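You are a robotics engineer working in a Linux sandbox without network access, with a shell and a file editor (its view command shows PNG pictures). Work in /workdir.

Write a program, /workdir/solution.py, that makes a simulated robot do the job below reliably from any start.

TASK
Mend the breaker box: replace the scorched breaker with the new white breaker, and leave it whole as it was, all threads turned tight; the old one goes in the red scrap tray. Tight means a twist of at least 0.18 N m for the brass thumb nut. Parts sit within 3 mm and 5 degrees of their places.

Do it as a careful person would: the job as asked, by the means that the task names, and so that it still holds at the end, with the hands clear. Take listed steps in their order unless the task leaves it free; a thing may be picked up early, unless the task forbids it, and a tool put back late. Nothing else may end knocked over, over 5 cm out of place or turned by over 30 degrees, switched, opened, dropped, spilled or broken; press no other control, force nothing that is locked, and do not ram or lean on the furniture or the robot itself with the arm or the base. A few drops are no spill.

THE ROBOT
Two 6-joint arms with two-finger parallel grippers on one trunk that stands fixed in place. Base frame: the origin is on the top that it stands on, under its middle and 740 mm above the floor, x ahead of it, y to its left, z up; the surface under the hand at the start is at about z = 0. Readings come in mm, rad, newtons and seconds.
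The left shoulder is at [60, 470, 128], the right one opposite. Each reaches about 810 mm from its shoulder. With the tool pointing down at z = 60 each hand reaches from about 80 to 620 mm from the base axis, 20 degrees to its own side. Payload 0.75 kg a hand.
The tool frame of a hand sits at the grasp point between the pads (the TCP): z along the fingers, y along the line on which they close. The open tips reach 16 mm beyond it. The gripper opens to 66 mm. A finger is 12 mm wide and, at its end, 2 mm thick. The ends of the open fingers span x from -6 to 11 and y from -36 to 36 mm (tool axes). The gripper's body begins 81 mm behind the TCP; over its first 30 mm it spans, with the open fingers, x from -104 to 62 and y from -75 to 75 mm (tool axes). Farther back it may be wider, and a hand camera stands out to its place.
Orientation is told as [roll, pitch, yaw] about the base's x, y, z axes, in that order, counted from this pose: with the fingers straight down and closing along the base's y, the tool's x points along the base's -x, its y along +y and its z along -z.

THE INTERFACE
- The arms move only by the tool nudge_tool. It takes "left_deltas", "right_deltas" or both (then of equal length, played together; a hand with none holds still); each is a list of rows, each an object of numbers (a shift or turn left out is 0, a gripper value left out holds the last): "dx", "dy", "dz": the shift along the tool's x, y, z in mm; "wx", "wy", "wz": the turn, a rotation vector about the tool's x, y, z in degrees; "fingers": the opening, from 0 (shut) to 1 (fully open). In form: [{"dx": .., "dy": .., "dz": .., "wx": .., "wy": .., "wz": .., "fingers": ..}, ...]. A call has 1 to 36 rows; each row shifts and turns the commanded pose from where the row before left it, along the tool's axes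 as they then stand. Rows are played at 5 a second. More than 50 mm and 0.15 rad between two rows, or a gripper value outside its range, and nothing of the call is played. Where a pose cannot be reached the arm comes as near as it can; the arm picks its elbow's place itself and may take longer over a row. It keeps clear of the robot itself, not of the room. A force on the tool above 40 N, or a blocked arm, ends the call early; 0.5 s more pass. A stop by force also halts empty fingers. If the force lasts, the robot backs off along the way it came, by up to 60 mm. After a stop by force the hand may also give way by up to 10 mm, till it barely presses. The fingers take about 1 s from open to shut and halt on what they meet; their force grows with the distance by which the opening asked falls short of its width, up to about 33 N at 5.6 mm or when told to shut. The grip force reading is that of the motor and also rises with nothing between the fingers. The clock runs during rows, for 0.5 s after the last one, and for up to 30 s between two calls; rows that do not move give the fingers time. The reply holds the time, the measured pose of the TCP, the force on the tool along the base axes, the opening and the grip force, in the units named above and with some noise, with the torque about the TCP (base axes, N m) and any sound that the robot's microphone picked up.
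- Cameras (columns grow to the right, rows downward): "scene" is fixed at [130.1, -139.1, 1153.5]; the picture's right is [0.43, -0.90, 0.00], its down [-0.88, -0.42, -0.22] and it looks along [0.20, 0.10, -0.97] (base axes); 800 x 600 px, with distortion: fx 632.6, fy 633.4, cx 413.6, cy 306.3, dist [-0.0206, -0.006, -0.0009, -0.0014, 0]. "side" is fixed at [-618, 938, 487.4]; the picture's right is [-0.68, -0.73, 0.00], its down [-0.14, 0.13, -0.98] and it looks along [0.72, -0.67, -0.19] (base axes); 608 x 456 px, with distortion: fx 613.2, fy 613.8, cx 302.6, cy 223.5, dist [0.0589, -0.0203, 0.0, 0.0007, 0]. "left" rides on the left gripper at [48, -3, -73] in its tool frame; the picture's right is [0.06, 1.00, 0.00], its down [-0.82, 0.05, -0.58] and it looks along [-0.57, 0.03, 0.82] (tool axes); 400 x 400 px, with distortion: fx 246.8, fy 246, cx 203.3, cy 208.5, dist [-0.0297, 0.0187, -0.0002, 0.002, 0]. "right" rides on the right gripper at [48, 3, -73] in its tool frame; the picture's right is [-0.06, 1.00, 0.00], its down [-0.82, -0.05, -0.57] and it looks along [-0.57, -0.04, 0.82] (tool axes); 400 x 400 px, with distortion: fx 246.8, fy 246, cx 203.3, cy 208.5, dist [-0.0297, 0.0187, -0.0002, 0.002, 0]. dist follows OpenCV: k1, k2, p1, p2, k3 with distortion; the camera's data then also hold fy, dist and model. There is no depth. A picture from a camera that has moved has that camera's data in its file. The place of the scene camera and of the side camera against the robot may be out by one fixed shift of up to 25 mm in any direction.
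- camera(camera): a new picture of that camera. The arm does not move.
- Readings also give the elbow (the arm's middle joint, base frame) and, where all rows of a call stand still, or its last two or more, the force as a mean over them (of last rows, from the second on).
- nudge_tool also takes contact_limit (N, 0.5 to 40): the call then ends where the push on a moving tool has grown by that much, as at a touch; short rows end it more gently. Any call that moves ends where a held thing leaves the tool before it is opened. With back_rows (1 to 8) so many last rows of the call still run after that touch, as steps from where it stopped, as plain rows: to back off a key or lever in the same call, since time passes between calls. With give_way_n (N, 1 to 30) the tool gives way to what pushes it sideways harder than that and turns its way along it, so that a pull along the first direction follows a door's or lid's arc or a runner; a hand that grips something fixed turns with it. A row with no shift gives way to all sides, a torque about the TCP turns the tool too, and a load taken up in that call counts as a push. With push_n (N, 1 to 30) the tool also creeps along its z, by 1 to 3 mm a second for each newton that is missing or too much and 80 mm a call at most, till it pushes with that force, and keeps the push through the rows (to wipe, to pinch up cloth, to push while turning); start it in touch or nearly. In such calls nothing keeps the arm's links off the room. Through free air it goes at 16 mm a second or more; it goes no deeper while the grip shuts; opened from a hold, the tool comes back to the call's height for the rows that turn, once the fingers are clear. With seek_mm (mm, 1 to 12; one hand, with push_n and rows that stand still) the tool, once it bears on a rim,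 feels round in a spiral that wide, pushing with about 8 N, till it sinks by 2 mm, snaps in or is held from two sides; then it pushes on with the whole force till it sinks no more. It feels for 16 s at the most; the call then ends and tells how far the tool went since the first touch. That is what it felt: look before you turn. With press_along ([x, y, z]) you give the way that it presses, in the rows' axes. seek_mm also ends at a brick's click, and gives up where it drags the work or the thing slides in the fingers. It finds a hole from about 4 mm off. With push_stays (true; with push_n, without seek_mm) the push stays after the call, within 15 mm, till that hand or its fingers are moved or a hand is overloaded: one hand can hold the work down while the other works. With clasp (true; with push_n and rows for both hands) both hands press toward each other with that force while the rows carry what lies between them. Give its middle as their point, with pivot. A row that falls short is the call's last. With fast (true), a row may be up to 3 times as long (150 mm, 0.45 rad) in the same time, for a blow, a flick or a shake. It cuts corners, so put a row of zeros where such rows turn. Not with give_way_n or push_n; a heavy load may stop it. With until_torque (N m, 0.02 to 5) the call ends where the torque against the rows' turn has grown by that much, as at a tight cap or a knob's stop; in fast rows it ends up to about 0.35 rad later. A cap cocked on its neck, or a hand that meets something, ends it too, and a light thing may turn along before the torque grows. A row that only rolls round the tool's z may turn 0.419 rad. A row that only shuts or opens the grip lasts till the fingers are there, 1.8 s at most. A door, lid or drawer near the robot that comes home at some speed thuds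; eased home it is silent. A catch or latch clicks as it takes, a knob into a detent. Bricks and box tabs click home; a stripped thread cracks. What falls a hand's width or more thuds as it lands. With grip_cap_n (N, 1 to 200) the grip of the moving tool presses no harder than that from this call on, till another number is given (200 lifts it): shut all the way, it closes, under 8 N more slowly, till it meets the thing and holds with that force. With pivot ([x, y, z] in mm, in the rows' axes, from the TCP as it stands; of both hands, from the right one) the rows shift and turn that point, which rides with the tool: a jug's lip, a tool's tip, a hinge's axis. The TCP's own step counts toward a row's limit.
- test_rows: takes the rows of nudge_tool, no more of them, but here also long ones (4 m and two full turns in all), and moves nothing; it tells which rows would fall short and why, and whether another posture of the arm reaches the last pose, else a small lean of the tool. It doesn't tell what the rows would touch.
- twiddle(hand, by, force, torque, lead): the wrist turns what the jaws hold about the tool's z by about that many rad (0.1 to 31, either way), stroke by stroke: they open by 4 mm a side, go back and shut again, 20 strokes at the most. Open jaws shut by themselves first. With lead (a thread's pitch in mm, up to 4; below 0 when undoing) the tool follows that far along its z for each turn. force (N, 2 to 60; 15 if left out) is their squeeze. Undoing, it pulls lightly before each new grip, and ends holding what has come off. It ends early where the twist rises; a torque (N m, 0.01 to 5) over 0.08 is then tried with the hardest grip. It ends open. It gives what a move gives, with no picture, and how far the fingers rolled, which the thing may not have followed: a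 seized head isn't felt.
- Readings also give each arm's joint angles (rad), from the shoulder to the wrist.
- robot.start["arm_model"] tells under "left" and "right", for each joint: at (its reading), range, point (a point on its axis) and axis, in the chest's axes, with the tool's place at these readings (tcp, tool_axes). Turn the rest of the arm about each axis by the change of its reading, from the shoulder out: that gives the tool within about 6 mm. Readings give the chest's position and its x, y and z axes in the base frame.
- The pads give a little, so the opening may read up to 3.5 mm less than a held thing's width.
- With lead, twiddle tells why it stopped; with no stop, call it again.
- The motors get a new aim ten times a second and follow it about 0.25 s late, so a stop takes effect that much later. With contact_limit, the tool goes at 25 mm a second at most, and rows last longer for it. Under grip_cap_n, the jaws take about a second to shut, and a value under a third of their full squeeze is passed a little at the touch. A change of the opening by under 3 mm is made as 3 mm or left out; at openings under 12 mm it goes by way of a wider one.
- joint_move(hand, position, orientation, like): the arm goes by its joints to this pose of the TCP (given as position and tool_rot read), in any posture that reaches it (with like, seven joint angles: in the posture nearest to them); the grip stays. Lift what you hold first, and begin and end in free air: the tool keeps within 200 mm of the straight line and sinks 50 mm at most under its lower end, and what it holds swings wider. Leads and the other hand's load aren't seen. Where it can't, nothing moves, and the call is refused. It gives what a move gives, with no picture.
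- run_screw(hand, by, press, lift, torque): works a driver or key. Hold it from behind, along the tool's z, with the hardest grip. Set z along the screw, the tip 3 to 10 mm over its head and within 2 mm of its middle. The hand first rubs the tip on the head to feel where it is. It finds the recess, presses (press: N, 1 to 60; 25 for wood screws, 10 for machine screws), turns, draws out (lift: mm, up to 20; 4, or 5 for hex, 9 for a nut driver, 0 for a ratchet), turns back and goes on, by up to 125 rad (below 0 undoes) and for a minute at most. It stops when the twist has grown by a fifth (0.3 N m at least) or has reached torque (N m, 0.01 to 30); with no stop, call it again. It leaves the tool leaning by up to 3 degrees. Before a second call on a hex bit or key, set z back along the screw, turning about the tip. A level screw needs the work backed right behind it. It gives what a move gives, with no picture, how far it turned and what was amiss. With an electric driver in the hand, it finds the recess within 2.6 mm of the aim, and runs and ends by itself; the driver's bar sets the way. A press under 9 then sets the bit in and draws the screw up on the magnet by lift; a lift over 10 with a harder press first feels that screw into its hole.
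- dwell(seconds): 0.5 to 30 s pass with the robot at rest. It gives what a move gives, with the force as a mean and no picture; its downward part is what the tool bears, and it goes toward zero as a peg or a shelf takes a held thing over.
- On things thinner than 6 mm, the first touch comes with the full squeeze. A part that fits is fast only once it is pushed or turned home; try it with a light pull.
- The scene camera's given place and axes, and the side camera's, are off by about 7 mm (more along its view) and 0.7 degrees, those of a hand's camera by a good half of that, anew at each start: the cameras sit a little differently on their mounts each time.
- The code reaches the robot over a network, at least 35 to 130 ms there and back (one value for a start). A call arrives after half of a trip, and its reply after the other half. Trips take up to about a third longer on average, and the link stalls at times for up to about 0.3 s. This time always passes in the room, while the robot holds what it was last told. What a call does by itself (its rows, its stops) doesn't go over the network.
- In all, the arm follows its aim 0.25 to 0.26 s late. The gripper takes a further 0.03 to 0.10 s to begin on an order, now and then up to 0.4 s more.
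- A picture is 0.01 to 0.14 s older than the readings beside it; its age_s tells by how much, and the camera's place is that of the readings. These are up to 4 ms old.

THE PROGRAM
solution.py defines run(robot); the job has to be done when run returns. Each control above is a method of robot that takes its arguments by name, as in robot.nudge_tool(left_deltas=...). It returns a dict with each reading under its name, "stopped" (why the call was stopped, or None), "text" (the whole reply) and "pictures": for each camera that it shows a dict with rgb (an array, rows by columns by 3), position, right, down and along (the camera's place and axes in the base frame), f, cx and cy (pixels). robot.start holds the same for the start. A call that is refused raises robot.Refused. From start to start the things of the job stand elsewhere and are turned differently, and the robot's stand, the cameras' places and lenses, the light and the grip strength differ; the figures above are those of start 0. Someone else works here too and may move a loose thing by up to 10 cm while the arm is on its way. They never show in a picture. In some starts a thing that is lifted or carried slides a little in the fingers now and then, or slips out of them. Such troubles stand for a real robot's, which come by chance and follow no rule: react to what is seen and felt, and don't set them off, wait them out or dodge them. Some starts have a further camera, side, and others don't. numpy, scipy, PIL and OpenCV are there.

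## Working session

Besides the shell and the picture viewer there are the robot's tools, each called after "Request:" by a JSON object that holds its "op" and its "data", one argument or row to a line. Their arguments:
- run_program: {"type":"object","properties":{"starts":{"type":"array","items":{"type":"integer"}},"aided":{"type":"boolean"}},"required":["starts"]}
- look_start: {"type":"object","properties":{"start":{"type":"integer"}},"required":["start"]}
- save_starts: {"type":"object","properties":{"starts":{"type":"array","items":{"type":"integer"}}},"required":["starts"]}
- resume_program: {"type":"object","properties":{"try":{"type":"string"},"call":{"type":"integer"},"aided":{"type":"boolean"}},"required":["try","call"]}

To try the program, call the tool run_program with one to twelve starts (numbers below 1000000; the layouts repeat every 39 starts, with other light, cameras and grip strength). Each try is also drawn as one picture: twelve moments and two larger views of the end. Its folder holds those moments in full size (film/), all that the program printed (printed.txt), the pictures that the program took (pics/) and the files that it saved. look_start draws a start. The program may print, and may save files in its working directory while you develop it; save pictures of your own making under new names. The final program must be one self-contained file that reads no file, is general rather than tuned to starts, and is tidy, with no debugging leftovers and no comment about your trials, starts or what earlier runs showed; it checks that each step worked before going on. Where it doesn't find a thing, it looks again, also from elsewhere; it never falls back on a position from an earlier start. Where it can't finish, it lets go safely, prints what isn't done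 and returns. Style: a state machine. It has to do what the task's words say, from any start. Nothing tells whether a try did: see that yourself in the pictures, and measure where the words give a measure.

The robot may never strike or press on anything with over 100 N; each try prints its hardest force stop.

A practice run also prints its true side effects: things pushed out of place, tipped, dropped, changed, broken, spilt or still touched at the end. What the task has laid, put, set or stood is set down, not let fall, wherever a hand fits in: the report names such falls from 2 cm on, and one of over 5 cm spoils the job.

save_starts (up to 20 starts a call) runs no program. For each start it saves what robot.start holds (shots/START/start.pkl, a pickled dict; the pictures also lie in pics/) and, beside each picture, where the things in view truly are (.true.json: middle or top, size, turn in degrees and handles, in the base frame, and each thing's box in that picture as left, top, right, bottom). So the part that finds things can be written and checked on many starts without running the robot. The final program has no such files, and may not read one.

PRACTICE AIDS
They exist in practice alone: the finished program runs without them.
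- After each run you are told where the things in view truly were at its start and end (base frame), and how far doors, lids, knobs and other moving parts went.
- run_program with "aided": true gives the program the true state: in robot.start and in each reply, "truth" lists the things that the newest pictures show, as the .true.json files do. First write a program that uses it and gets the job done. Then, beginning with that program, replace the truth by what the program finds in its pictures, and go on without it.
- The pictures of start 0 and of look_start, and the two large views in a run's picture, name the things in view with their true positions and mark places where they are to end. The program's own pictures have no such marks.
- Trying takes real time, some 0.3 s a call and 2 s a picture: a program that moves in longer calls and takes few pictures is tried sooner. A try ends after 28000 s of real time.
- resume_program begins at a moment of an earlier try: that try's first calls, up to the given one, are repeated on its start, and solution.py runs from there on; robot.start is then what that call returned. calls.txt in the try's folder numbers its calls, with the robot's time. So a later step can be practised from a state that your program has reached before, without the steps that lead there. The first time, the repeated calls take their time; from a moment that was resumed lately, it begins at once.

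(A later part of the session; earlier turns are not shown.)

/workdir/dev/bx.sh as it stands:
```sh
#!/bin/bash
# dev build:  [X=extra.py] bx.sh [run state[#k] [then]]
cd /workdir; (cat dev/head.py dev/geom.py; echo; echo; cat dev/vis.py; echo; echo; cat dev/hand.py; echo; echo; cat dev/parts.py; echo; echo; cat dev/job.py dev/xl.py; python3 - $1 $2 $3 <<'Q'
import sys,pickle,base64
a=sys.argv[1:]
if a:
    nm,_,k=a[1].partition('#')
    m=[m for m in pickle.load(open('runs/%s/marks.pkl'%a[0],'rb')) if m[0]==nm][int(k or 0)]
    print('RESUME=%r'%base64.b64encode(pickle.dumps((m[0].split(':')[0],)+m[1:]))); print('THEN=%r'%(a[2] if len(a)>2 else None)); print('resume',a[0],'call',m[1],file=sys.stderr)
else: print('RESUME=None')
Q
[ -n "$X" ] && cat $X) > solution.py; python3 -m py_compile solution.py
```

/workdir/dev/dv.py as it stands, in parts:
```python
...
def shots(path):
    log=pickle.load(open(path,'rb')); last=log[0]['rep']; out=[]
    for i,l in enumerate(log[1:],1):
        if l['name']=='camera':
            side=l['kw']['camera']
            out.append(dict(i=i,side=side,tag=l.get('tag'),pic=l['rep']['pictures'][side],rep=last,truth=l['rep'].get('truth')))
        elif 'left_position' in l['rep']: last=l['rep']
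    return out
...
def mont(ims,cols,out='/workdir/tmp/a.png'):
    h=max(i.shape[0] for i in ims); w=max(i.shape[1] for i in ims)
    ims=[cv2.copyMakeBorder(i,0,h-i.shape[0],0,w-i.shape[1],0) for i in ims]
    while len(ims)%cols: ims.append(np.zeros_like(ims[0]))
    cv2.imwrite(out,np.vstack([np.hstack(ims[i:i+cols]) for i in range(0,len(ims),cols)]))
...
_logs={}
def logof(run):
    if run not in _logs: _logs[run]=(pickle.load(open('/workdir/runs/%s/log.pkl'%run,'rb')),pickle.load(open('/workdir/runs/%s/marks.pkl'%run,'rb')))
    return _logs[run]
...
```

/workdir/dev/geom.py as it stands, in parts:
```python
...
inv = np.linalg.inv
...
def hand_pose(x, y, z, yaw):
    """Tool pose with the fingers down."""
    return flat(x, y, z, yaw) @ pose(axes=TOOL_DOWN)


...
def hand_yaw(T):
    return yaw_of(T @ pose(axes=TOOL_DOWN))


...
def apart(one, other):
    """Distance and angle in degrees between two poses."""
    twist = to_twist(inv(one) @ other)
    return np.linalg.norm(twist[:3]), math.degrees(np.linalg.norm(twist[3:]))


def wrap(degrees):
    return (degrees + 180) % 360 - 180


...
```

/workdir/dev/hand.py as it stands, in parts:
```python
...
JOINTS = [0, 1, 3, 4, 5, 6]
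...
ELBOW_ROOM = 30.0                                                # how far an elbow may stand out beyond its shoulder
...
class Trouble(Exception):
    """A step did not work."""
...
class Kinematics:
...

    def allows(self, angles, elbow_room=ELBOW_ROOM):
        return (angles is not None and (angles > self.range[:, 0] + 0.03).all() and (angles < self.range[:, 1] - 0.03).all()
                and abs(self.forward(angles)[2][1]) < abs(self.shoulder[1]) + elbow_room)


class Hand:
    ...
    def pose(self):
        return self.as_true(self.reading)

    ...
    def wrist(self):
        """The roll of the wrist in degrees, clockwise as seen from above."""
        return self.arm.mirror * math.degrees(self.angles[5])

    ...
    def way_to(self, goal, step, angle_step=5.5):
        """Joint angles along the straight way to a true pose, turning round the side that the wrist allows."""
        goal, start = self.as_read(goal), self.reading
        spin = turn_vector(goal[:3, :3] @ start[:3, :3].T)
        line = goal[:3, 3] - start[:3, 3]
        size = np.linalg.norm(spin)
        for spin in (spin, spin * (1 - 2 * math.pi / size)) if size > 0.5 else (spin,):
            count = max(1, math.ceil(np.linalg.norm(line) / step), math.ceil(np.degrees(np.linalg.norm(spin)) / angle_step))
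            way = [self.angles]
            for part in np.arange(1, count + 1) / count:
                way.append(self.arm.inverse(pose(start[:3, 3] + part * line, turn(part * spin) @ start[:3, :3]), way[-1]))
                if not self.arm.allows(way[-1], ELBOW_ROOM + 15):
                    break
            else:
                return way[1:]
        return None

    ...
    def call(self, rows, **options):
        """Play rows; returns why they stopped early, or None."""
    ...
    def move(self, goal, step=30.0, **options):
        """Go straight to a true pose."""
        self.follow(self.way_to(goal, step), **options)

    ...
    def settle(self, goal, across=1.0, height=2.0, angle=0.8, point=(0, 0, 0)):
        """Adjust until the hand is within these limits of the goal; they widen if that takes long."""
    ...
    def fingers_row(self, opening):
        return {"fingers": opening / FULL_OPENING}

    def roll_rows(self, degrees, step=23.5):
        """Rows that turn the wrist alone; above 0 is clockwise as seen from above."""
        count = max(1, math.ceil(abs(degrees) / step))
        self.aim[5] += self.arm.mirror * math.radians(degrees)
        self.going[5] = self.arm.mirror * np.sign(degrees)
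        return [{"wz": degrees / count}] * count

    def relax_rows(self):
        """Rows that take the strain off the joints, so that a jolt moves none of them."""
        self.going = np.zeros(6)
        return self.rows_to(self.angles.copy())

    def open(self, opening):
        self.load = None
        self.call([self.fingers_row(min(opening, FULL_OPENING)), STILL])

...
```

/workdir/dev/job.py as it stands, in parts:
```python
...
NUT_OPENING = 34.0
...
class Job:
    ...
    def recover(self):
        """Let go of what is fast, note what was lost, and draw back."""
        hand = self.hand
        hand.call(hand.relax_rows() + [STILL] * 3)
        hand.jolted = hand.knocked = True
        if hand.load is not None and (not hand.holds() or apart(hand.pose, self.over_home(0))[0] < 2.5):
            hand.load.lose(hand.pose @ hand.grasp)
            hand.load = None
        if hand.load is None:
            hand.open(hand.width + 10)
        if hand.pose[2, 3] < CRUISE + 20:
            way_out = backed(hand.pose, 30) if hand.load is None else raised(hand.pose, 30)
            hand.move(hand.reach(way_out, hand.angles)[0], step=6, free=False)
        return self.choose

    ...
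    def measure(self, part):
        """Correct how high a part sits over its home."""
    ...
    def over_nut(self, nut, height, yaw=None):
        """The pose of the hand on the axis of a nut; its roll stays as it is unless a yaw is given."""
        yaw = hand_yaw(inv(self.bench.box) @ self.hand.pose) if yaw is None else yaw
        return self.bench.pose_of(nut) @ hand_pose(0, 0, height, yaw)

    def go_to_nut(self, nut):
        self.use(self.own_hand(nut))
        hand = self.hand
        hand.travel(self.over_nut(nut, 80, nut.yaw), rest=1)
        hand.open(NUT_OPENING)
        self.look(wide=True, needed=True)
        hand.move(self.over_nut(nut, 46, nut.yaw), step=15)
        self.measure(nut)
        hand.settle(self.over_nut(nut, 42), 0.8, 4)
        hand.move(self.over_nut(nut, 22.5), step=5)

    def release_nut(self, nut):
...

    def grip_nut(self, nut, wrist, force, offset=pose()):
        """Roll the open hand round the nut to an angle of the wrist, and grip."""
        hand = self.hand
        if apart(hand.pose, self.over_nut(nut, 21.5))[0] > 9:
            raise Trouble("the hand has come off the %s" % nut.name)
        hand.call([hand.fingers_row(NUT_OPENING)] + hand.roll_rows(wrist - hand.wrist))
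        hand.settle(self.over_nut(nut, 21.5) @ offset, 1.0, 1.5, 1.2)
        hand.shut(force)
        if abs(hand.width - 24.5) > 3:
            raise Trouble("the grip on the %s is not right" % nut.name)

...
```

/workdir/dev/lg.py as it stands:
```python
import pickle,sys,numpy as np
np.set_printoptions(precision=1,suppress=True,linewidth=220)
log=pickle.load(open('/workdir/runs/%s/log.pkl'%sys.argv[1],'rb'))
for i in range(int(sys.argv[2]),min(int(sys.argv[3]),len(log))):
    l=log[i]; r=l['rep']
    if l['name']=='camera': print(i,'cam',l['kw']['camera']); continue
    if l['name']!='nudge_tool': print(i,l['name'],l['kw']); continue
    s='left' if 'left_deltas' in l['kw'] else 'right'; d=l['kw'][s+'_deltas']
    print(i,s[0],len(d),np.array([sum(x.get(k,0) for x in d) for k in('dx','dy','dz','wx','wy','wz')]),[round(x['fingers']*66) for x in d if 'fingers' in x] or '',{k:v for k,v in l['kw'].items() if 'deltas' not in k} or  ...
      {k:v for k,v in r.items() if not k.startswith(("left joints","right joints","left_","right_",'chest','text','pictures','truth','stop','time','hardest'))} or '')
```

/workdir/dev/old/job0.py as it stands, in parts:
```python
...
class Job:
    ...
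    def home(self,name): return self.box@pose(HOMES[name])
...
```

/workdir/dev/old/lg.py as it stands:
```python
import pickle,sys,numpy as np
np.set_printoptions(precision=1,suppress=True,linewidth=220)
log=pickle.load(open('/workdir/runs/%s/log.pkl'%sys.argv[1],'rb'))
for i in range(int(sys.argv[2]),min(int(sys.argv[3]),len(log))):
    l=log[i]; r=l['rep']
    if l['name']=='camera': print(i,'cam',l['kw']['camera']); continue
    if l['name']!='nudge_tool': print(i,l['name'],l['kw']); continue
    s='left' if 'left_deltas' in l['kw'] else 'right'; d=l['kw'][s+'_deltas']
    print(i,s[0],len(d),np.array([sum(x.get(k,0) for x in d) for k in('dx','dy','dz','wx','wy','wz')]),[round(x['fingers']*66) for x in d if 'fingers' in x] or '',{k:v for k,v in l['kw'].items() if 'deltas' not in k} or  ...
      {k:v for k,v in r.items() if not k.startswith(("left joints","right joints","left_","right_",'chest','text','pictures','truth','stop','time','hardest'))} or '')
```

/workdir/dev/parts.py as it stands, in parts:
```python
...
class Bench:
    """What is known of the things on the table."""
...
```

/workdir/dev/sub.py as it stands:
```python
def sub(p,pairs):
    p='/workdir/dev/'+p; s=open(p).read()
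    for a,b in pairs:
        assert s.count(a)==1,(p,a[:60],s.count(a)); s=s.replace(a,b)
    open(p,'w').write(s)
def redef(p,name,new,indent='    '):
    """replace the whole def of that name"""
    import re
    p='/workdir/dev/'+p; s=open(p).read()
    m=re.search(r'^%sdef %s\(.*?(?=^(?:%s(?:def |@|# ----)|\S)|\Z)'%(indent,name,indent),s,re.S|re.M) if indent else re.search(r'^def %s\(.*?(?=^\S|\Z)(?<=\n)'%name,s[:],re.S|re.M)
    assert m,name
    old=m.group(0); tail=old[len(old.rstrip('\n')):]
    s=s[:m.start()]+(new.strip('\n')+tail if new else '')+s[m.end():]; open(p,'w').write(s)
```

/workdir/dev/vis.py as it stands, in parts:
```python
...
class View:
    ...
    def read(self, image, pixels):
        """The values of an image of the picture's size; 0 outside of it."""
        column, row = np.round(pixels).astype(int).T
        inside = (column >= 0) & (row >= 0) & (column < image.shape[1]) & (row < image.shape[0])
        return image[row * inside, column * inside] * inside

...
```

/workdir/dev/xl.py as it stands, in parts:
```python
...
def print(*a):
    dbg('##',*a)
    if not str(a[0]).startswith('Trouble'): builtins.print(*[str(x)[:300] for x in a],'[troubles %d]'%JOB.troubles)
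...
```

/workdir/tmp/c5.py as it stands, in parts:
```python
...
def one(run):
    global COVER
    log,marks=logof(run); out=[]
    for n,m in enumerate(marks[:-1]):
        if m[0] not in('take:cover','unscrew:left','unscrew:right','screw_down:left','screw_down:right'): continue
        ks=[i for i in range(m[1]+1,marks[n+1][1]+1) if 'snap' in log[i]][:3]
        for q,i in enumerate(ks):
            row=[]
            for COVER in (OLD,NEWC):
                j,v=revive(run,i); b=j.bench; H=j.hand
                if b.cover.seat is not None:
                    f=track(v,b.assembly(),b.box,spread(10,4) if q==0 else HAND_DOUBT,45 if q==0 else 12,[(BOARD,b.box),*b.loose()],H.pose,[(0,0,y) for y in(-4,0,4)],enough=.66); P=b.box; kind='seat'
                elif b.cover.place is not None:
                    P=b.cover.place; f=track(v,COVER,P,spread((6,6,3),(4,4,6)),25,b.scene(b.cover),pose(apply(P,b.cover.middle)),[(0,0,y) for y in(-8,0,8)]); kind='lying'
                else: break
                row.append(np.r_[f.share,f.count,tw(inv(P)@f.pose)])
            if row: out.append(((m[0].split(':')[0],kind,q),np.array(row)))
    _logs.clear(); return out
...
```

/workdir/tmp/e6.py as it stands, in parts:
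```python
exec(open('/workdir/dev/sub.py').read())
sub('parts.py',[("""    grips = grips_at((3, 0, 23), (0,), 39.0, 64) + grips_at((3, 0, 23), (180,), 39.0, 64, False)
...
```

```bash
cd /workdir; python3 dev/lg.py 026_start102 157 180 | cut -c1-200; sed -n '/^== find_box: 26/,/^== unscrew/p' runs/026_start94/dbg.txt | cut -c1-170; grep -A8 "^== unscrew:left" runs/026_start94/dbg.txt | head -8;  grep -A8 "^== search" runs/026_start94/dbg.txt | head -24 | cut -c1-170
```

```text
157 cam left
158 l 3 [ -2.5  -2.6 -59.6   0.   -0.    0. ]   -> [314.7, 110.0, 127.1] [ -2.5  -2.6 -88.7] F [1.9, -0.5, -5.3] tz 0.01 w 34.6 292.6  
159 l 17 [ 276.9  214.2 -173.9    0.1    0.5  -89.8]   -> [303.0, 443.3, 292.6] [-3.5  1.8  1. ] F [6.3, -0.4, 3.7] tz 0.02 w 34.6 296.6  
160 r 16 [-243.5  224.9  147.6   -0.6    0.1  -91. ]   -> [321.8, -131.8, 154.3] [ 2.5 -0.9 90.5] F [-6.3, -8.2, -1.3] tz -0.02 w 65.9 300.4  
161 r 2 [0. 0. 0. 0. 0. 0.] [34]  -> [322.1, -131.0, 153.6] [ 2.5 -0.9 90.8] F [-5.4, -6.6, -1.7] tz 0.02 w 33.9 301.8  
162 cam right
163 r 3 [-0.6  4.2 38.7  0.9  1.   0.6]   -> [317.9, -128.3, 119.9] [ 1.3 -0.5 90.2] F [1.0, 1.0, 3.3] tz 0.0 w 33.9 303.3  
164 cam right
165 r 1 [-1.5  0.8  2.7 -0.5 -0.2  0.1]   -> [317.6, -127.4, 116.9] [ 1.4 -0.4 90.1] F [-0.1, -0.1, 2.6] tz 0.05 w 33.9 304.8  
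166 r 4 [ 0.4 -0.5 20.3  0.1 -0.1 -0.1]   -> [318.2, -125.1, 95.9] [ 1.4 -0.5 90.2] F [1.5, 0.9, 3.5] tz 0.05 w 33.9 306.2  
167 r 10 [  0.    0.    0.    0.    0.  200.2] [34]  -> [305.5, -108.6, 95.1] [  -1.6    1.9 -104.8] F [1.4, 11.7, -5.0] tz 0.47 w 34.4 308.8  {'heard': 'pop, pop, pop'}
168 r 1 [-3.9  0.3 -0.1  0.2 -1.  -5.4]   -> [304.7, -110.1, 95.2] [  -1.7    1.6 -101. ] F [3.4, 13.7, -4.4] tz 0.33 w 34.6 309.6  {'heard': 'snap'}
169 r 1 [-9.2 10.6 -0.4  0.1 -1.2  2.4]   -> [305.3, -114.3, 96.6] [  -2.1    0.6 -101. ] F [4.3, 20.2, -0.5] tz 0.36 w 34.2 310.3  
170 r 1 [-4.8  5.6 -0.2 -0.  -0.7  1.5]   -> [307.5, -116.3, 97.0] [  -2.1    0.4 -102.4] F [5.5, 22.5, 1.3] tz 0.4 w 33.9 311.1  
171 r 1 [-0.7  5.1 -1.2 -0.2  0.2  0.8]   -> [308.5, -118.9, 97.4] [  -2.3   -0.1 -102.8] F [0.8, 18.1, -1.3] tz 0.41 w 33.8 311.9  
172 r 1 [-2.7  3.1  1.2 -0.  -0.3  0.6]   -> [308.9, -119.2, 97.4] [  -2.3   -0.1 -103.5] F [4.3, 23.9, 2.0] tz 0.37 w 33.4 312.7  
173 r 1 [-2.3  2.8  1.   0.  -0.2  0.4]   -> [309.4, -119.8, 97.2] [  -2.2   -0.1 -103.7] F [3.3, 26.0, 3.1] tz 0.37 w 33.4 313.5  
174 r 1 [-1.8  2.5  0.6 -0.1 -0.2  0.3]   -> [310.4, -120.8, 97.1] [  -2.3   -0.1 -103.7] F [5.3, 30.7, 5.6] tz 0.34 w 33.4 314.3  
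175 r 4 [ 7.9 -7.6 -5.2  0.1  1.5 -1.3]   -> [310.5, -120.9, 97.2] [  -2.3    0.1 -103.8] F [2.5, 21.4, -1.5] tz 0.4 w 33.6 315.6  
176 r 2 [0. 0. 0. 0. 0. 0.] [44]  -> [325.2, -140.2, 95.3] [  -2.3   -1.7 -108.3] F [1.4, 5.3, 0.9] tz -0.06 w 44.2 316.8  
177 r 5 [ -5.   -3.7 -34.4   0.4  -0.9   2.1]   -> [326.8, -152.2, 120.2] [  -2.5   -4.1 -111. ] F [1.0, 0.4, -5.8] tz 0.04 w 43.5 318.4  
178 r 29 [ -10.6   36.2  -29.8   -2.1   -3.6 -196.6]   -> [336.5, -153.1, 148.9] [ 2.   1.8 85.2] F [-0.3, -0.8, -5.5] tz -0.07 w 43.5 324.8  
179 r 2 [0. 0. 0. 0. 0. 0.] [34]  -> [336.7, -152.7, 149.4] [ 1.9  1.7 85.2] F [5.4, 5.3, -1.7] tz -0.01 w 33.6 326.0  
== find_box: 26 t 29.8 shift [0. 0. 0.] [0. 0. 0.]
   32 detect breaker box 0.73 325 (array([322.9, -46.7,  52.4]), 4, 0)  1.5s
   35 detect breaker box 0.22 89 (array([319.2,  -3.7,  51.4]), 4, 0)  1.8s
   39 detect breaker box 0.75 301 (array([335.6, -59.5,  47.7]), 0, 5)  1.7s
   42 detect breaker box 0.65 229 (array([333.4, -58.7,  49.1]), 0, 7)  5.5s
== search:new 42 t 60.3 shift [0.  0.  0.9] [5.4 4.7 0.2]
   47 box 0.83 457 [ 0.5 -4.  -1.4 -1.9  0.7 -0.3] 0.3s
   47 detect new breaker 0.84 217 (array([ 450.6, -125.7,   48.2]), -141, 0) [([450.0, -129.0, 49.0], 129.0, 0)] 8.5s
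   50 box 0.76 225 [-4.6 -1.3  8.9 -0.9  3.3 -0.2] 0.2s
   50 detect new breaker 0.90 227 (array([ 451.8, -125.6,   56.2]), -141, 3) [([450.0, -129.0, 49.0], 129.0, 0)] 8.1s
   true [([450.0, -129.0, 49.0], 129.0, 0)]
== search:scrap 50 t 87.1 shift [-7.   1.   7.9] [ 6.  -0.2 -0.1]
   55 detect scrap tray 0.45 63 (array([ 445.4, -364.5,   31.8]), 91, 1) [([428.0, -365.0, 30.0], -90.0, 0)] 0.9s
   58 detect scrap tray 0.00 0 None [([428.0, -365.0, 30.0], -90.0, 0)] 0.1s
   61 box 0.78 433 [ 4.1 -2.2 -3.6  2.8 -4.5 -0.3] 1.5s
   61 detect scrap tray 0.00 0 None [([428.0, -365.0, 30.0], -90.0, 0)] 0.1s
   65 box 0.68 280 [-2.2 -2.1  2.6  0.2 -0.4 -3.8] 0.2s
   65 detect scrap tray 0.72 101 (array([ 430.3, -352.6,   30.9]), 7, 3) [([428.0, -365.0, 30.0], -90.0, 0)] 0.5s
   68 box 0.67 294 [-0.2 -0.1 -0.9  0.1  0.2  0. ] 0.2s
   68 detect scrap tray 0.76 106 (array([ 431.9, -355.3,   29.9]), 7, 3) [([428.0, -365.0, 30.0], -90.0, 0)] 0.7s
   true [([428.0, -365.0, 30.0], -90.0, 0)]
== unscrew:left 68 t 141.5 shift [1.4 2.9 1.7] [ 0.4 -0.2 -3.8]
== unscrew:left 68 t 141.5 shift [1.4 2.9 1.7] [ 0.4 -0.2 -3.8]
   71 box 0.71 291 [-1.  -0.3 -0.7 -0.4  0.1 -0.2] 0.3s
   73 box 0.74 354 [ 0.3  0.2  0.2  0.  -0.1 -0.1] 0.3s
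   73 left thumb nut 0.62 69 [-0.  -0.1 -0.2  0.  -0.  -0. ] 0.1s
   stroke (-324.0, 200.0) wrist -161 h 0.7 tq -0.06 w 24.4
   stroke (-324.0, 200.0) wrist -163 h 1.6 tq 0.01 w 24.1
   stroke (-324.0, 22) wrist -162 h 2.5 tq -0.02 w 24.1
   stroke (-324.0, 22) wrist -162 h 3.4 tq -0.04 w 24.1
== search:new 42 t 60.3 shift [0.  0.  0.9] [5.4 4.7 0.2]
   47 box 0.83 457 [ 0.5 -4.  -1.4 -1.9  0.7 -0.3] 0.3s
   47 detect new breaker 0.84 217 (array([ 450.6, -125.7,   48.2]), -141, 0) [([450.0, -129.0, 49.0], 129.0, 0)] 8.5s
   50 box 0.76 225 [-4.6 -1.3  8.9 -0.9  3.3 -0.2] 0.2s
   50 detect new breaker 0.90 227 (array([ 451.8, -125.6,   56.2]), -141, 3) [([450.0, -129.0, 49.0], 129.0, 0)] 8.1s
   true [([450.0, -129.0, 49.0], 129.0, 0)]
== search:scrap 50 t 87.1 shift [-7.   1.   7.9] [ 6.  -0.2 -0.1]
   55 detect scrap tray 0.45 63 (array([ 445.4, -364.5,   31.8]), 91, 1) [([428.0, -365.0, 30.0], -90.0, 0)] 0.9s
   58 detect scrap tray 0.00 0 None [([428.0, -365.0, 30.0], -90.0, 0)] 0.1s
   61 box 0.78 433 [ 4.1 -2.2 -3.6  2.8 -4.5 -0.3] 1.5s
   61 detect scrap tray 0.00 0 None [([428.0, -365.0, 30.0], -90.0, 0)] 0.1s
   65 box 0.68 280 [-2.2 -2.1  2.6  0.2 -0.4 -3.8] 0.2s
   65 detect scrap tray 0.72 101 (array([ 430.3, -352.6,   30.9]), 7, 3) [([428.0, -365.0, 30.0], -90.0, 0)] 0.5s
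   68 box 0.67 294 [-0.2 -0.1 -0.9  0.1  0.2  0. ] 0.2s
   68 detect scrap tray 0.76 106 (array([ 431.9, -355.3,   29.9]), 7, 3) [([428.0, -365.0, 30.0], -90.0, 0)] 0.7s
```

```bash
cd /workdir; cat > solution.py <<'E'
import pickle
def run(robot):
    out=[]
    def shot(tag):
        for c in ('right','scene','side'):
            try: r=robot.camera(camera=c); out.append((tag,c,r['pictures'][c]['rgb'],r.get('truth')))
            except Exception as e: pass
    shot('start')
    for n in (3,2,2,2):
        r=robot.nudge_tool(right_deltas=[{'wz':22.24}]*n)
        print(r['right_position'],r['right_tool_rot'],r['right_contact_force'],r['right_wrist_torque'],r['right_grip_width'],r.get('heard'))
        shot('n%d'%n)
    pickle.dump(out,open('shots.pkl','wb'))
E
```

```text
(no output)
```

Request:
{"op": "resume_program", "data": {
  "try": "026_start102",
  "call": 166,
  "aided": true
}}

```text
start 102: the program ran to its end; ended at 312 s after 19 calls; force stops 0; side effects: none; picture: runs/027_start102/film.png
truly, at the start (base frame, mm): grey breaker cover middle [318.0, -45.0, 67.0], turned -90.0 degrees; grey main switch middle [318.0, -9.0, 57.0], turned -90.0 degrees; new white breaker middle [472.0, -223.0, 49.0], turned 13.0 degrees; cream lighting breaker middle [318.0, -81.0, 57.0], turned -90.0 degrees; orange busbar middle [349.0, -45.0, 70.0], turned -90.0 degrees; brass thumb nut middle [318.0, 36.0, 81.0], turned -90.0 degrees; brass thumb nut middle [318.0, -126.0, 81.0], turned -90.0 degrees; scorched breaker middle [318.0, -45.0, 57.0], turned -90.0 degrees; red scrap tray inside top [428.0, -365.0, 16.0], turned -90.0 degrees; wooden breaker case middle [318.0, -45.0, 51.0], turned -90.0 degrees; teal kit board middle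 [358.0, -45.0, 19.0], turned -90.0 degrees; red scrap tray middle [428.0, -365.0, 30.0], turned -90.0 degrees; fuse board leaflet middle [636.0, 120.0, 133.0], turned -90.0 degrees; breaker box leaflet middle [636.0, -320.0, 133.0], turned -90.0 degrees
truly, at the end (base frame, mm): grey breaker cover middle [317.0, -44.0, 67.0], turned -90.0 degrees; grey main switch middle [317.0, -8.0, 57.0], turned -90.0 degrees; new white breaker middle [472.0, -223.0, 49.0], turned 13.0 degrees; cream lighting breaker middle [318.0, -80.0, 57.0], turned -89.0 degrees; orange busbar middle [349.0, -44.0, 70.0], turned -90.0 degrees; brass thumb nut middle [318.0, 113.0, 20.0], turned 26.0 degrees; brass thumb nut middle [318.0, -125.0, 81.0], turned -90.0 degrees; scorched breaker middle [317.0, -44.0, 57.0], turned -90.0 degrees; red scrap tray inside top [428.0, -365.0, 16.0], turned -90.0 degrees; wooden breaker case middle [317.0, -44.0, 51.0], turned -90.0 degrees; teal kit board middle [358.0, -45.0, 19.0], turned -90.0 degrees; red scrap tray middle [428.0, -365.0, 30.0], turned -90.0 degrees; blue wash tub middle [404.0, 510.0, 25.0], turned -90.0 degrees; breaker box leaflet middle [636.0, -320.0, 133.0], turned -90.0 degrees; fuse board leaflet middle [636.0, 120.0, 133.0], turned -90.0 degrees
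truly, parts that move: 6 A stock carton lid turns from 0 (shut) to 170 (open) degrees: -0 at the start, -0 to -0 on the way, -0 at the end
[316.9, -126.5, 92.8] [0.016, 0.023, 0.414] [-2.3, -3.7, -0.5] [0.13, -0.17, 0.01] 33.9 None
[315.5, -125.8, 92.6] [-0.004, 0.033, -0.356] [0.4, 0.4, 1.8] [0.1, -0.05, 0.06] 33.8 pop
[315.9, -125.4, 92.5] [-0.023, 0.019, -1.136] [2.9, 4.2, 2.1] [-0.12, 0.19, -0.04] 33.9 snap
[315.8, -125.3, 92.4] [-0.031, -0.002, -1.913] [1.9, 3.2, 2.4] [-0.1, 0.2, 0.01] 33.9 None
```

```bash
cd /workdir; dev/bx.sh; cat > tmp/c1.py <<'E'
exec(open('/workdir/dev/dv.py').read())
S=pickle.load(open('runs/027_start102/shots.pkl','rb'))
ims=[cv2.resize(cv2.rotate((255*(s[2][...,::-1]/255.)**.7).astype(np.uint8),cv2.ROTATE_180),None,fx=1.3,fy=1.3) for s in S if s[1]=='right']
mont(ims,3)
for s in S:
    if s[1]=='scene': print(s[0],[(t['name'][:8],t['centre'],t['tilt']) for t in s[3] if any(k in t['name'] for k in('cream','case'))])
E
python3 tmp/c1.py
```

```text
start [('cream li', [318.0, -80.0, 57.0], 0), ('wooden b', [317.0, -44.0, 51.0], 0)]
n3 [('cream li', [318.0, -80.0, 57.0], 0), ('wooden b', [317.0, -44.0, 51.0], 0)]
n2 [('cream li', [318.0, -80.0, 57.0], 0), ('wooden b', [317.0, -44.0, 51.0], 0)]
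n2 [('cream li', [318.0, -80.0, 57.0], 0), ('wooden b', [317.0, -44.0, 51.0], 0)]
n2 [('cream li', [318.0, -80.0, 57.0], 0), ('wooden b', [317.0, -44.0, 51.0], 0)]
```

View /workdir/tmp/a.png

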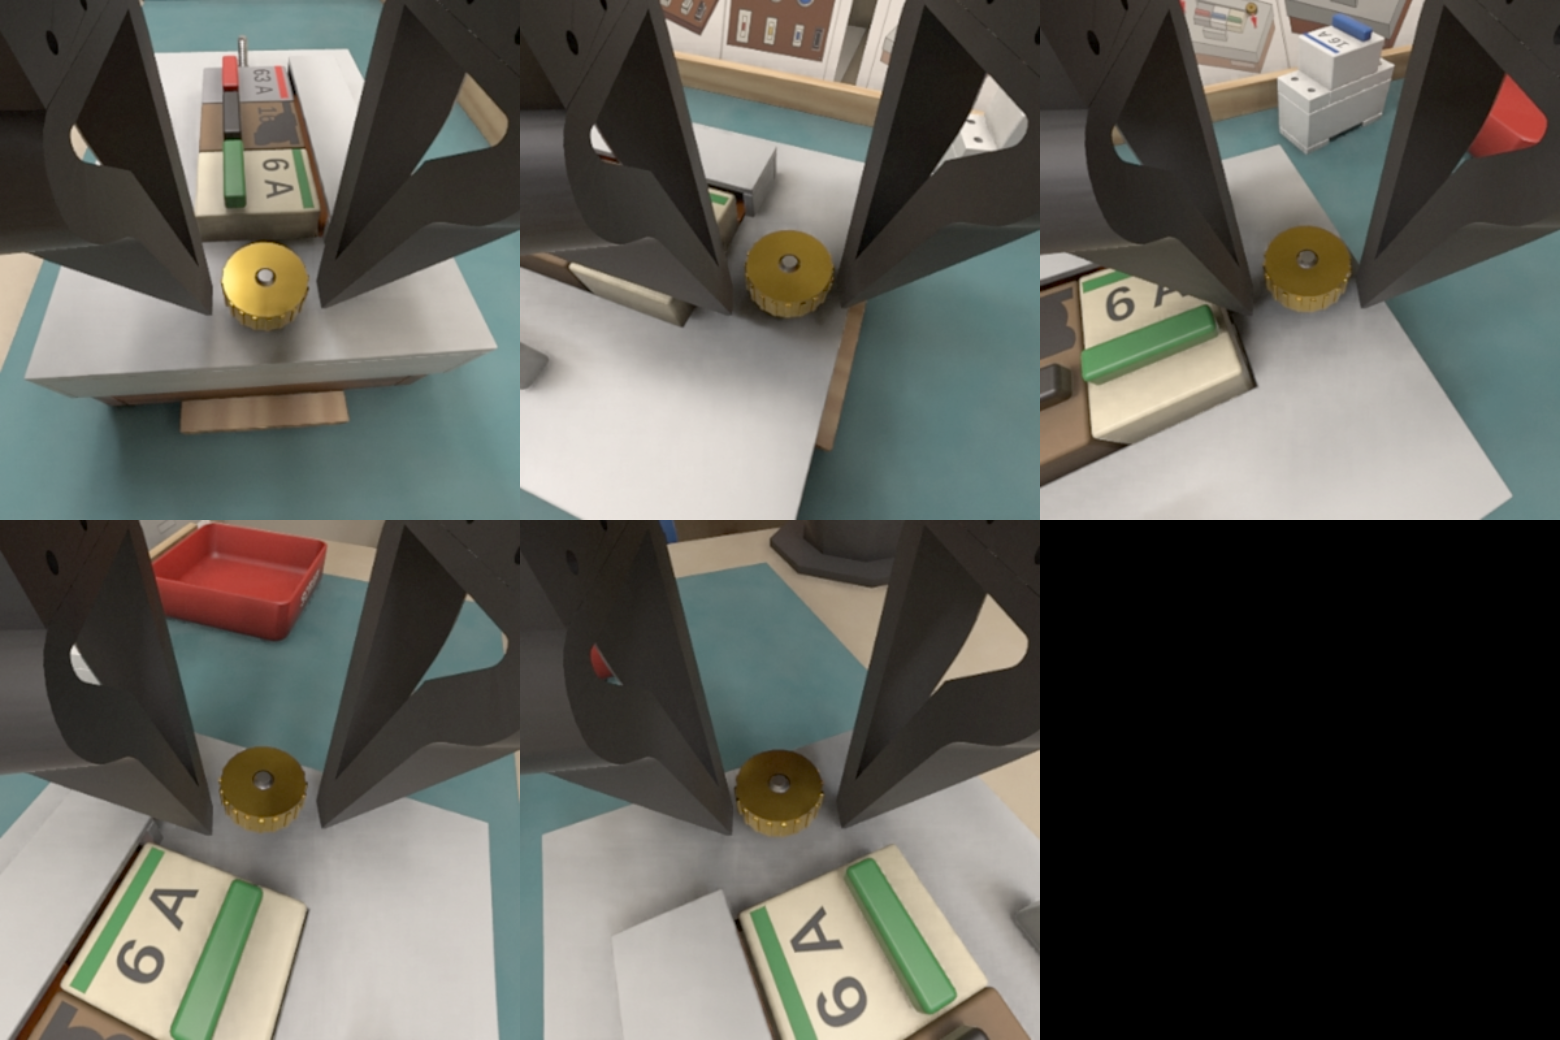

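```bash
cd /workdir; for d in runs/02[3456]_*; do awk -v r=$(basename $d) '/^==/{s=$2} /heard/ && s ~ /screw|tighten/ {print r, s, $0}' $d/dbg.txt; done | cut -c1-110 | head -30; cat > tmp/r1.py <<'E'
exec(open('/workdir/dev/dv.py').read())
rows=collections.defaultdict(list)
for d in sorted(glob.glob('/workdir/runs/02[56]_*')):
    run=os.path.basename(d); log,marks=logof(run)
    for a,b in zip(marks,marks[1:]):
        if not a[0].startswith(('unscrew','screw_down','tighten')): continue
        first=not a[0].startswith('tighten'); snap=None
        for i in range(a[1]+1,b[1]+1):
            l=log[i]
            if l['name']=='camera': snap=i; continue
            s='left' if 'left_deltas' in l['kw'] else 'right'; D=l['kw'][s+'_deltas']
            if len(D)>1 and all(set(x)<={'wz','fingers'} for x in D) and l['rep'][s+'_grip_width']>30 and abs(sum(x.get('wz',0) for x in D))>60:
                prev=next(log[k]['rep'] for k in range(i-1,0,-1) if s+'_position' in log[k]['rep'])
                sg=1 if s=='left' else -1
                dd=np.subtract(l['rep'][s+'_position'],prev[s+'_position'])*(1,sg,1)
                rows[(a[0].split(':')[0],first,'fingers' in D[0])].append(np.r_[dd,l['rep'][s+'_wrist_torque'][2]]); first=False
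    _logs.clear()
np.set_printoptions(precision=2)
for k,v in rows.items(): v=np.array(v); print(k,len(v),'mean',v.mean(0),'sd',v.std(0),'min',v.min(0),'max',v.max(0))
E
python3 tmp/r1.py
```

```text
026_start102 unscrew:right    ! 167 {'heard': 'pop, pop, pop'}
026_start102 unscrew:right    ! 168 {'heard': 'snap'}
('unscrew', True, True) 49 mean [-0.62  0.07 -2.68  0.01] sd [1.82 2.46 1.06 0.07] min [-12.7  -16.5   -5.7   -0.06] max [ 0.6   1.8  -0.4   0.47]
('unscrew', False, True) 293 mean [ 0.22 -0.17  0.1  -0.  ] sd [0.72 0.7  0.57 0.03] min [-3.4  -2.9  -1.8  -0.08] max [2.8  1.7  2.   0.07]
('screw_down', True, True) 48 mean [-0.41  0.59 -3.25 -0.  ] sd [0.62 0.55 1.22 0.03] min [-1.9  -0.5  -5.8  -0.06] max [ 1.5   1.9  -0.3   0.05]
('screw_down', False, False) 282 mean [-0.03  0.1   0.28 -0.  ] sd [0.44 0.52 0.38 0.03] min [-1.2  -1.5  -1.   -0.08] max [1.8  1.7  2.6  0.06]
('screw_down', False, True) 288 mean [ 0.09 -0.19  0.25  0.  ] sd [0.4  0.5  0.37 0.03] min [-0.9  -1.5  -1.   -0.06] max [2.1  1.1  2.   0.09]
('tighten', False, False) 38 mean [0.01 0.26 0.17 0.  ] sd [0.43 0.41 0.26 0.03] min [-0.6  -0.7  -0.4  -0.05] max [1.4  1.4  1.4  0.05]
('tighten', False, True) 1 mean [-1.3  -0.6   0.3   0.02] sd [0. 0. 0. 0.] min [-1.3  -0.6   0.3   0.02] max [-1.3  -0.6   0.3   0.02]
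```

```bash
cd /workdir; cat > tmp/r2.py <<'E'
exec(open('/workdir/dev/dv.py').read())
rows=collections.defaultdict(list)
for d in sorted(glob.glob('/workdir/runs/02[56]_*')):
    run=os.path.basename(d); log,marks=logof(run); K={s:Kinematics({**marks[0][3],**log[0]['rep']},s) for s in('left','right')}
    for a,b in zip(marks,marks[1:]):
        m=np.full(6,9.)
        for i in range(a[1]+1,b[1]+1):
            l=log[i]
            if l['name']=='camera': continue
            s='left' if 'left_deltas' in l['kw'] else 'right'; q=np.array(l['rep'][s+'_joint angles'])[JOINTS]
            m=np.minimum(m,np.minimum(q-K[s].range[:,0],K[s].range[:,1]-q))
        rows[a[0].split(':')[0]].append(m)
    _logs.clear()
np.set_printoptions(precision=2)
print(K['left'].range.T)
for k,v in rows.items(): v=np.array(v); print(k,len(v),'min',v.min(0),'n<0.1',(v<0.1).sum(0))
E
python3 tmp/r2.py; grep -l "out of reach" runs/02[3456]_*/dbg.txt
```

```text
[[-3.05 -1.82  0.03 -3.05 -1.83 -3.05]
 [ 3.05  1.22  3.11  3.05  2.2   3.05]]
prepare 24 min [2.92 1.46 1.37 3.03 0.42 2.92] n<0.1 [0 0 0 0 0 0]
find_box 25 min [1.85 0.42 0.19 3.02 0.06 0.65] n<0.1 [0 0 0 0 2 0]
search 68 min [1.05 0.36 0.43 2.56 0.17 0.62] n<0.1 [0 0 0 0 0 0]
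unscrew 49 min [1.62 0.57 0.85 2.93 0.22 0.15] n<0.1 [0 0 0 0 0 0]
take 275 min [1.12 0.28 0.31 0.79 0.04 0.38] n<0.1 [0 0 0 0 1 0]
lift 255 min [1.13 0.41 0.51 1.09 0.52 0.5 ] n<0.1 [0 0 0 0 0 0]
park 106 min [1.41 0.37 0.62 1.68 0.05 0.13] n<0.1 [0 0 0 0 1 0]
scrap 24 min [1.99 0.65 0.84 2.96 0.45 1.61] n<0.1 [0 0 0 0 0 0]
insert 130 min [1.13 0.44 0.45 2.82 0.38 0.41] n<0.1 [0 0 0 0 0 0]
press_home 120 min [1.91 0.5  0.71 2.85 0.42 0.41] n<0.1 [0 0 0 0 0 0]
screw_down 48 min [1.97 0.58 0.86 2.96 0.55 0.21] n<0.1 [0 0 0 0 0 0]
tighten 48 min [1.97 0.58 0.96 2.97 0.69 0.27] n<0.1 [0 0 0 0 0 0]
finish 24 min [1.98 0.59 0.95 2.97 0.37 0.49] n<0.1 [0 0 0 0 0 0]
report 24 min [9. 9. 9. 9. 9. 9.] n<0.1 [0 0 0 0 0 0]
recover 27 min [1.37 0.38 0.21 2.53 0.07 0.26] n<0.1 [0 0 0 0 1 0]
fasten 1 min [2.01 0.54 0.78 3.02 0.54 2.43] n<0.1 [0 0 0 0 0 0]
runs/023_start36/dbg.txt
runs/026_start94/dbg.txt
```

```bash
cd /workdir; python3 - <<'E'
exec(open('dev/sub.py').read())
sub('dev/hand.py',[('''    def allows(self, angles, elbow_room=ELBOW_ROOM):
        return (angles is not None and (angles > self.range[:, 0] + 0.03).all() and (angles < self.range[:, 1] - 0.03).all()
''','''    def allows(self, angles, margin=0.09, elbow_room=ELBOW_ROOM):
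        return (angles is not None and (np.minimum(angles - self.range[:, 0], self.range[:, 1] - angles) > margin).all()
'''),("self.arm.allows(way[-1], ELBOW_ROOM + 15)","self.arm.allows(way[-1], 0.03, ELBOW_ROOM + 15)")])
sub('dev/job.py',[('''        hand.move(self.over_nut(nut, 22.5), step=5)
''','''        hand.move(self.over_nut(nut, 23), step=5)
        hand.settle(self.over_nut(nut, 22.5) @ pose((0.7, 0, 0)), 1.0, 1.5, 1.2)
'''),('''        hand = self.hand
        hand.open(NUT_OPENING)
        facing = wrap(hand.wrist + hand_yaw(inv(self.bench.box) @ hand.pose) - nut.yaw)
        hand.call(hand.roll_rows(facing - hand.wrist))
        self.measure(nut)
''','''        hand = self.hand
        hand.open(NUT_OPENING)
        self.roll_round(nut, wrap(hand.wrist + hand_yaw(inv(self.bench.box) @ hand.pose) - nut.yaw))
        self.measure(nut)
'''),('''    def grip_nut(self, nut, wrist, force, offset=pose()):
        """Roll the open hand round the nut to an angle of the wrist, and grip."""
        hand = self.hand
        if apart(hand.pose, self.over_nut(nut, 21.5))[0] > 9:
            raise Trouble("the hand has come off the %s" % nut.name)
        hand.call([hand.fingers_row(NUT_OPENING)] + hand.roll_rows(wrist - hand.wrist))
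''','''    def roll_round(self, nut, wrist):
        """Roll the open hand round a nut, between it and the breakers, to an angle of the wrist."""
        hand = self.hand
        if apart(hand.pose, self.over_nut(nut, 21.5))[0] > 6:
            raise Trouble("the hand has come off the %s" % nut.name)
        rows = hand.relax_rows() + [hand.fingers_row(NUT_OPENING)] + hand.roll_rows(wrist - hand.wrist)
        if hand.call(rows, until_torque=0.3):
            raise Trouble("the fingers do not pass round the %s" % nut.name)

    def grip_nut(self, nut, wrist, force, offset=pose()):
        hand = self.hand
        self.roll_round(nut, wrist)
''')])
E
python3 - <<'E'
import os; os.chdir('/workdir')
exec(open('/workdir/dev/dv.py').read())
# where is tool +x for the nut grips, and how far is the hand from the axis before the rolls?
b=Bench()
for n in b.nuts: print(n.name,n.home[:3,3],(n.home@hand_pose(0,0,22,n.yaw))[:3,0].round(2))
E
grep -n "def stroke" -A8 dev/job.py
```

```text
left thumb nut [ 0. 81. 73.] [-0.  1.  0.]
right thumb nut [  0. -81.  73.] [-0. -1.  0.]
659:    def stroke(self, nut, degrees, force):
660-        """Grip a nut and turn it clockwise."""
661-        self.grip_nut(nut, -degrees / 2, force)
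662-        if self.hand.call(self.hand.roll_rows(degrees)):
663-            raise Trouble("the %s does not turn freely" % nut.name)
664-        nut.seat = raised(nut.home, np.clip(nut.height - degrees / 360, 0, THREAD_LENGTH))
665-
666-    def turn_until(self, twist, steps, readings):
667-        """Turn the held nut by these steps, till the mean of the last readings reaches a twist; tells whether it did."""Traceback (most recent call last):
  File "<stdin>", line 2, in <module>
  File "<string>", line 2, in sub
FileNotFoundError: [Errno 2] No such file or directory: '/workdir/dev/dev/hand.py'
```

```bash
cd /workdir; cat dev/sub.py | head -5; python3 - <<'E'
exec(open('dev/sub.py').read())
sub('hand.py',[('''    def allows(self, angles, elbow_room=ELBOW_ROOM):
        return (angles is not None and (angles > self.range[:, 0] + 0.03).all() and (angles < self.range[:, 1] - 0.03).all()
''','''    def allows(self, angles, margin=0.09, elbow_room=ELBOW_ROOM):
        return (angles is not None and (np.minimum(angles - self.range[:, 0], self.range[:, 1] - angles) > margin).all()
'''),("self.arm.allows(way[-1], ELBOW_ROOM + 15)","self.arm.allows(way[-1], 0.03, ELBOW_ROOM + 15)")])
sub('job.py',[('''        hand.move(self.over_nut(nut, 22.5), step=5)
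''','''        hand.move(self.over_nut(nut, 23), step=5)
        hand.settle(self.over_nut(nut, 22.5) @ pose((0.7, 0, 0)), 1.0, 1.5, 1.2)
'''),('''        hand = self.hand
        hand.open(NUT_OPENING)
        facing = wrap(hand.wrist + hand_yaw(inv(self.bench.box) @ hand.pose) - nut.yaw)
        hand.call(hand.roll_rows(facing - hand.wrist))
        self.measure(nut)
''','''        hand = self.hand
        hand.open(NUT_OPENING)
        self.roll_round(nut, wrap(hand.wrist + hand_yaw(inv(self.bench.box) @ hand.pose) - nut.yaw))
        self.measure(nut)
'''),('''    def grip_nut(self, nut, wrist, force, offset=pose()):
        """Roll the open hand round the nut to an angle of the wrist, and grip."""
        hand = self.hand
        if apart(hand.pose, self.over_nut(nut, 21.5))[0] > 9:
            raise Trouble("the hand has come off the %s" % nut.name)
        hand.call([hand.fingers_row(NUT_OPENING)] + hand.roll_rows(wrist - hand.wrist))
''','''    def roll_round(self, nut, wrist):
        """Roll the open hand round a nut, between it and the breakers, to an angle of the wrist."""
        hand = self.hand
        if apart(hand.pose, self.over_nut(nut, 21.5))[0] > 7:
            raise Trouble("the hand has come off the %s" % nut.name)
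        rows = hand.relax_rows() + [hand.fingers_row(NUT_OPENING)] + hand.roll_rows(wrist - hand.wrist)
        if hand.call(rows, until_torque=0.3):
            raise Trouble("the fingers do not pass round the %s" % nut.name)

    def grip_nut(self, nut, wrist, force, offset=pose()):
        hand = self.hand
        self.roll_round(nut, wrist)
''')])
E
cat > tmp/x_stop.py <<'E'
STOP='take'
E
X=tmp/x_stop.py dev/bx.sh 026_start102 unscrew:right
```

```text
def sub(p,pairs):
    p='/workdir/dev/'+p; s=open(p).read()
    for a,b in pairs:
        assert s.count(a)==1,(p,a[:60],s.count(a)); s=s.replace(a,b)
    open(p,'w').write(s)resume 026_start102 call 157
```

Request:
{"op": "resume_program", "data": {
  "try": "026_start102",
  "call": 157,
  "aided": true
}}

```text
start 102: the program ran to its end; ended at 394 s after 55 calls; force stops 0; side effects: none; picture: runs/028_start102/film.png
truly, at the start (base frame, mm): grey breaker cover middle [318.0, -45.0, 67.0], turned -90.0 degrees; grey main switch middle [318.0, -9.0, 57.0], turned -90.0 degrees; new white breaker middle [472.0, -223.0, 49.0], turned 13.0 degrees; cream lighting breaker middle [318.0, -81.0, 57.0], turned -90.0 degrees; orange busbar middle [349.0, -45.0, 70.0], turned -90.0 degrees; brass thumb nut middle [318.0, 36.0, 81.0], turned -90.0 degrees; brass thumb nut middle [318.0, -126.0, 81.0], turned -90.0 degrees; scorched breaker middle [318.0, -45.0, 57.0], turned -90.0 degrees; red scrap tray inside top [428.0, -365.0, 16.0], turned -90.0 degrees; wooden breaker case middle [318.0, -45.0, 51.0], turned -90.0 degrees; teal kit board middle [358.0, -45.0, 19.0], turned -90.0 degrees; red scrap tray middle [428.0, -365.0, 30.0], turned -90.0 degrees; fuse board leaflet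 middle [636.0, 120.0, 133.0], turned -90.0 degrees; breaker box leaflet middle [636.0, -320.0, 133.0], turned -90.0 degrees
truly, at the end (base frame, mm): grey breaker cover middle [317.0, -44.0, 67.0], turned -90.0 degrees; grey main switch middle [317.0, -8.0, 57.0], turned -90.0 degrees; new white breaker middle [472.0, -223.0, 49.0], turned 13.0 degrees; cream lighting breaker middle [318.0, -80.0, 57.0], turned -90.0 degrees; orange busbar middle [349.0, -44.0, 70.0], turned -90.0 degrees; brass thumb nut middle [318.0, 113.0, 20.0], turned 26.0 degrees; brass thumb nut middle [318.0, -125.0, 87.0], turned 12.0 degrees; scorched breaker middle [317.0, -44.0, 57.0], turned -90.0 degrees; red scrap tray inside top [428.0, -365.0, 16.0], turned -90.0 degrees; wooden breaker case middle [317.0, -44.0, 51.0], turned -90.0 degrees; teal kit board middle [358.0, -45.0, 19.0], turned -90.0 degrees; green t-shirt middle [276.0, 507.0, 29.0], its own corners (two of the hem, then the upper outer ends) [[191.0, 506.0, 6.0], [274.0, 474.0, 18.0], [254.0, 607.0, 5.0], [261.0, 433.0, 5.0]], the middle of its top edge [343.0, 594.0, 7.0], 19% lying open; red scrap tray middle [428.0, -365.0, 30.0], turned -90.0 degrees; blue wash tub middle [404.0, 510.0, 25.0], turned -90.0 degrees; grey t-shirt middle [496.0, 507.0, 29.0], its own corners (two of the hem, then the upper outer ends) [[411.0, 506.0, 6.0], [494.0, 474.0, 18.0], [474.0, 607.0, 5.0], [481.0, 433.0, 5.0]], the middle of its top edge [563.0, 594.0, 7.0], 19% lying open; breaker box leaflet middle [636.0, -320.0, 133.0], turned -90.0 degrees
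truly, parts that move: 6 A stock carton lid turns from 0 (shut) to 170 (open) degrees: -0 at the start, -0 to -0 on the way, -0 at the end
```

```bash
cd /workdir; python3 dev/lg.py 028_start102 7 24 | cut -c1-190; cat runs/028_start102/dbg.txt | cut -c1-120
```

```text
7 cam right
8 r 1 [-1.1  1.6  2.5 -0.2  0.3  0.1]   -> [318.5, -128.0, 116.1] [ 1.4 -0.4 90.1] F [-0.5, -0.9, 1.8] tz 0.03 w 33.9 304.4  
9 r 1 [-1.2  1.5 -0.  -0.4 -0.3  0.1]   -> [317.3, -127.4, 115.7] [ 1.5 -0.4 90.1] F [-1.2, -2.5, 1.5] tz 0.05 w 33.9 305.2  
10 r 4 [ 0.6 -1.7 19.5  0.2 -0.2 -0.3]   -> [317.3, -126.6, 97.8] [ 1.5 -0.4 90.1] F [0.2, 0.7, 2.8] tz 0.06 w 33.9 306.6  
11 r 1 [ 0.9 -0.8  0.2 -0.   0.  -0. ]   -> [316.8, -126.8, 97.2] [ 1.6 -0.4 90.1] F [1.5, 1.9, 2.9] tz 0.06 w 33.9 307.4  
12 r 1 [ 1.5 -2.  -0.   0.6  0.4 -0.2]   -> [318.1, -127.6, 95.5] [ 1.2 -0.2 90.5] F [1.0, 2.0, 3.8] tz -0.02 w 33.9 308.3  
13 r 11 [ -2.2   0.8  -4.    0.3  -0.6 200.3] [34] {'until_torque': 0.3} -> [317.8, -126.8, 95.4] [  -1.2   -0.1 -109.4] F [1.8, 2.5, 1.2] tz 0.03 w 33.9 311.1  
14 r 3 [ 0.8 -0.6  0.1  0.   0.2 -0.5] [0] {'grip_cap_n': 200.0} -> [317.9, -126.7, 95.4] [  -1.2    0.  -109.5] F [-1.6, -2.0, 0.7] tz 0.01 w 24.8 312.5  
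15 r 14 [   0.    0.    0.    0.    0. -324.]   -> [318.0, -126.9, 96.2] [  -1.    -0.8 -146.1] F [3.5, 3.4, 5.9] tz -0.01 w 24.8 315.8  
16 r 16 [  0.1   0.2  -0.8   0.1   0.  324.5] [34] {'until_torque': 0.3} -> [318.4, -125.8, 96.0] [  -1.1    0.3 -109.7] F [4.0, 4.2, 1.9] tz 0.02 w 33.8 319.8  
17 r 1 [-0.8 -0.3 -0.   0.1 -0.2 -0. ]   -> [318.3, -125.8, 95.9] [  -1.1    0.3 -109.7] F [1.6, 0.9, -0.1] tz 0.0 w 33.8 320.6  
18 r 1 [-1.1 -0.4 -0.   0.1 -0.3 -0. ]   -> [316.7, -127.4, 96.0] [  -1.4   -0.4 -109.8] F [-2.4, -4.1, -1.6] tz -0.01 w 33.8 321.4  
19 r 3 [ 0.6 -0.6  0.2  0.1  0.1 -0.1] [0] {'grip_cap_n': 22} -> [317.3, -128.2, 96.1] [  -1.4   -0.4 -109.9] F [-1.7, -4.5, -0.4] tz 0.01 w 25.0 323.2  
20 r 14 [   0.    0.    0.    0.    0. -324.]   -> [316.4, -127.5, 96.8] [  -0.7   -1.2 -146.3] F [-1.5, -2.9, 2.1] tz 0.02 w 25.1 326.6  
21 r 16 [ -0.3  -0.1  -0.8  -0.3  -0.  323.9] [34] {'until_torque': 0.3} -> [315.7, -126.3, 96.7] [  -1.2   -0.3 -109.3] F [3.7, 6.1, 1.9] tz -0.03 w 34.1 330.6  
22 r 1 [-0.3  1.2 -0.1  0.6  0.2 -0.4]   -> [315.7, -126.6, 96.7] [  -1.6   -0.3 -109.3] F [-1.2, -0.2, -0.5] tz 0.0 w 34.1 331.3  
23 r 1 [ 2.   1.6 -0.  -0.2  0.7  0.1]   -> [317.3, -126.5, 96.9] [  -1.8    0.  -109.3] F [-1.6, -1.8, 0.8] tz 0.04 w 34.1 332.1  
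== unscrew:right 157 t 291.1 shift [ 4.7 -3.2 -2.3] [ 2.9 -1.9 -0.7]
   162 box 0.75 272 [-3.7  2.7  2.1  1.1  0.7  0.2] 0.2s
   164 box 0.79 377 [ 0.3 -0.2 -0.3  0.   0.1  0.2] 0.3s
   164 left thumb nut 0.61 70 [-0.  -0.1  0.  -0.  -0.   0. ] 0.1s
   stroke (-324.0, 200.0) wrist -162 h 0.9 tq -0.01 w 24.9
   stroke (-324.0, 22) wrist -161 h 1.8 tq 0.02 w 25.2
   stroke (-324.0, 22) wrist -162 h 2.7 tq -0.05 w 25.2
   stroke (-324.0, 22) wrist -161 h 3.6 tq -0.02 w 25.1
   stroke (-324.0, 22) wrist -162 h 4.5 tq -0.03 w 25.1
   stroke (-324.0, 22) wrist -162 h 5.4 tq -0.03 w 25.1
   stroke (-324.0, 22) wrist -161 h 6.0 tq -0.04 w 25.1
   212 box 0.75 379 [-0.2  0.2  0.3 -0.1 -0.1 -0. ] 0.2s
   212 left thumb nut 0.75 88 [ 0.  -0.   0.4 -0.  -0.   0. ] 0.1s
   true [([318.0, 113.0, 20.0], 26.0, 0), ([318.0, -125.0, 87.0], 12.0, 0)]
== take:right 212 t 393.5 shift [ 1.1 -1.4 -1.1] [-0.7 -1.5  0.2]
cpu 2.097341545
```

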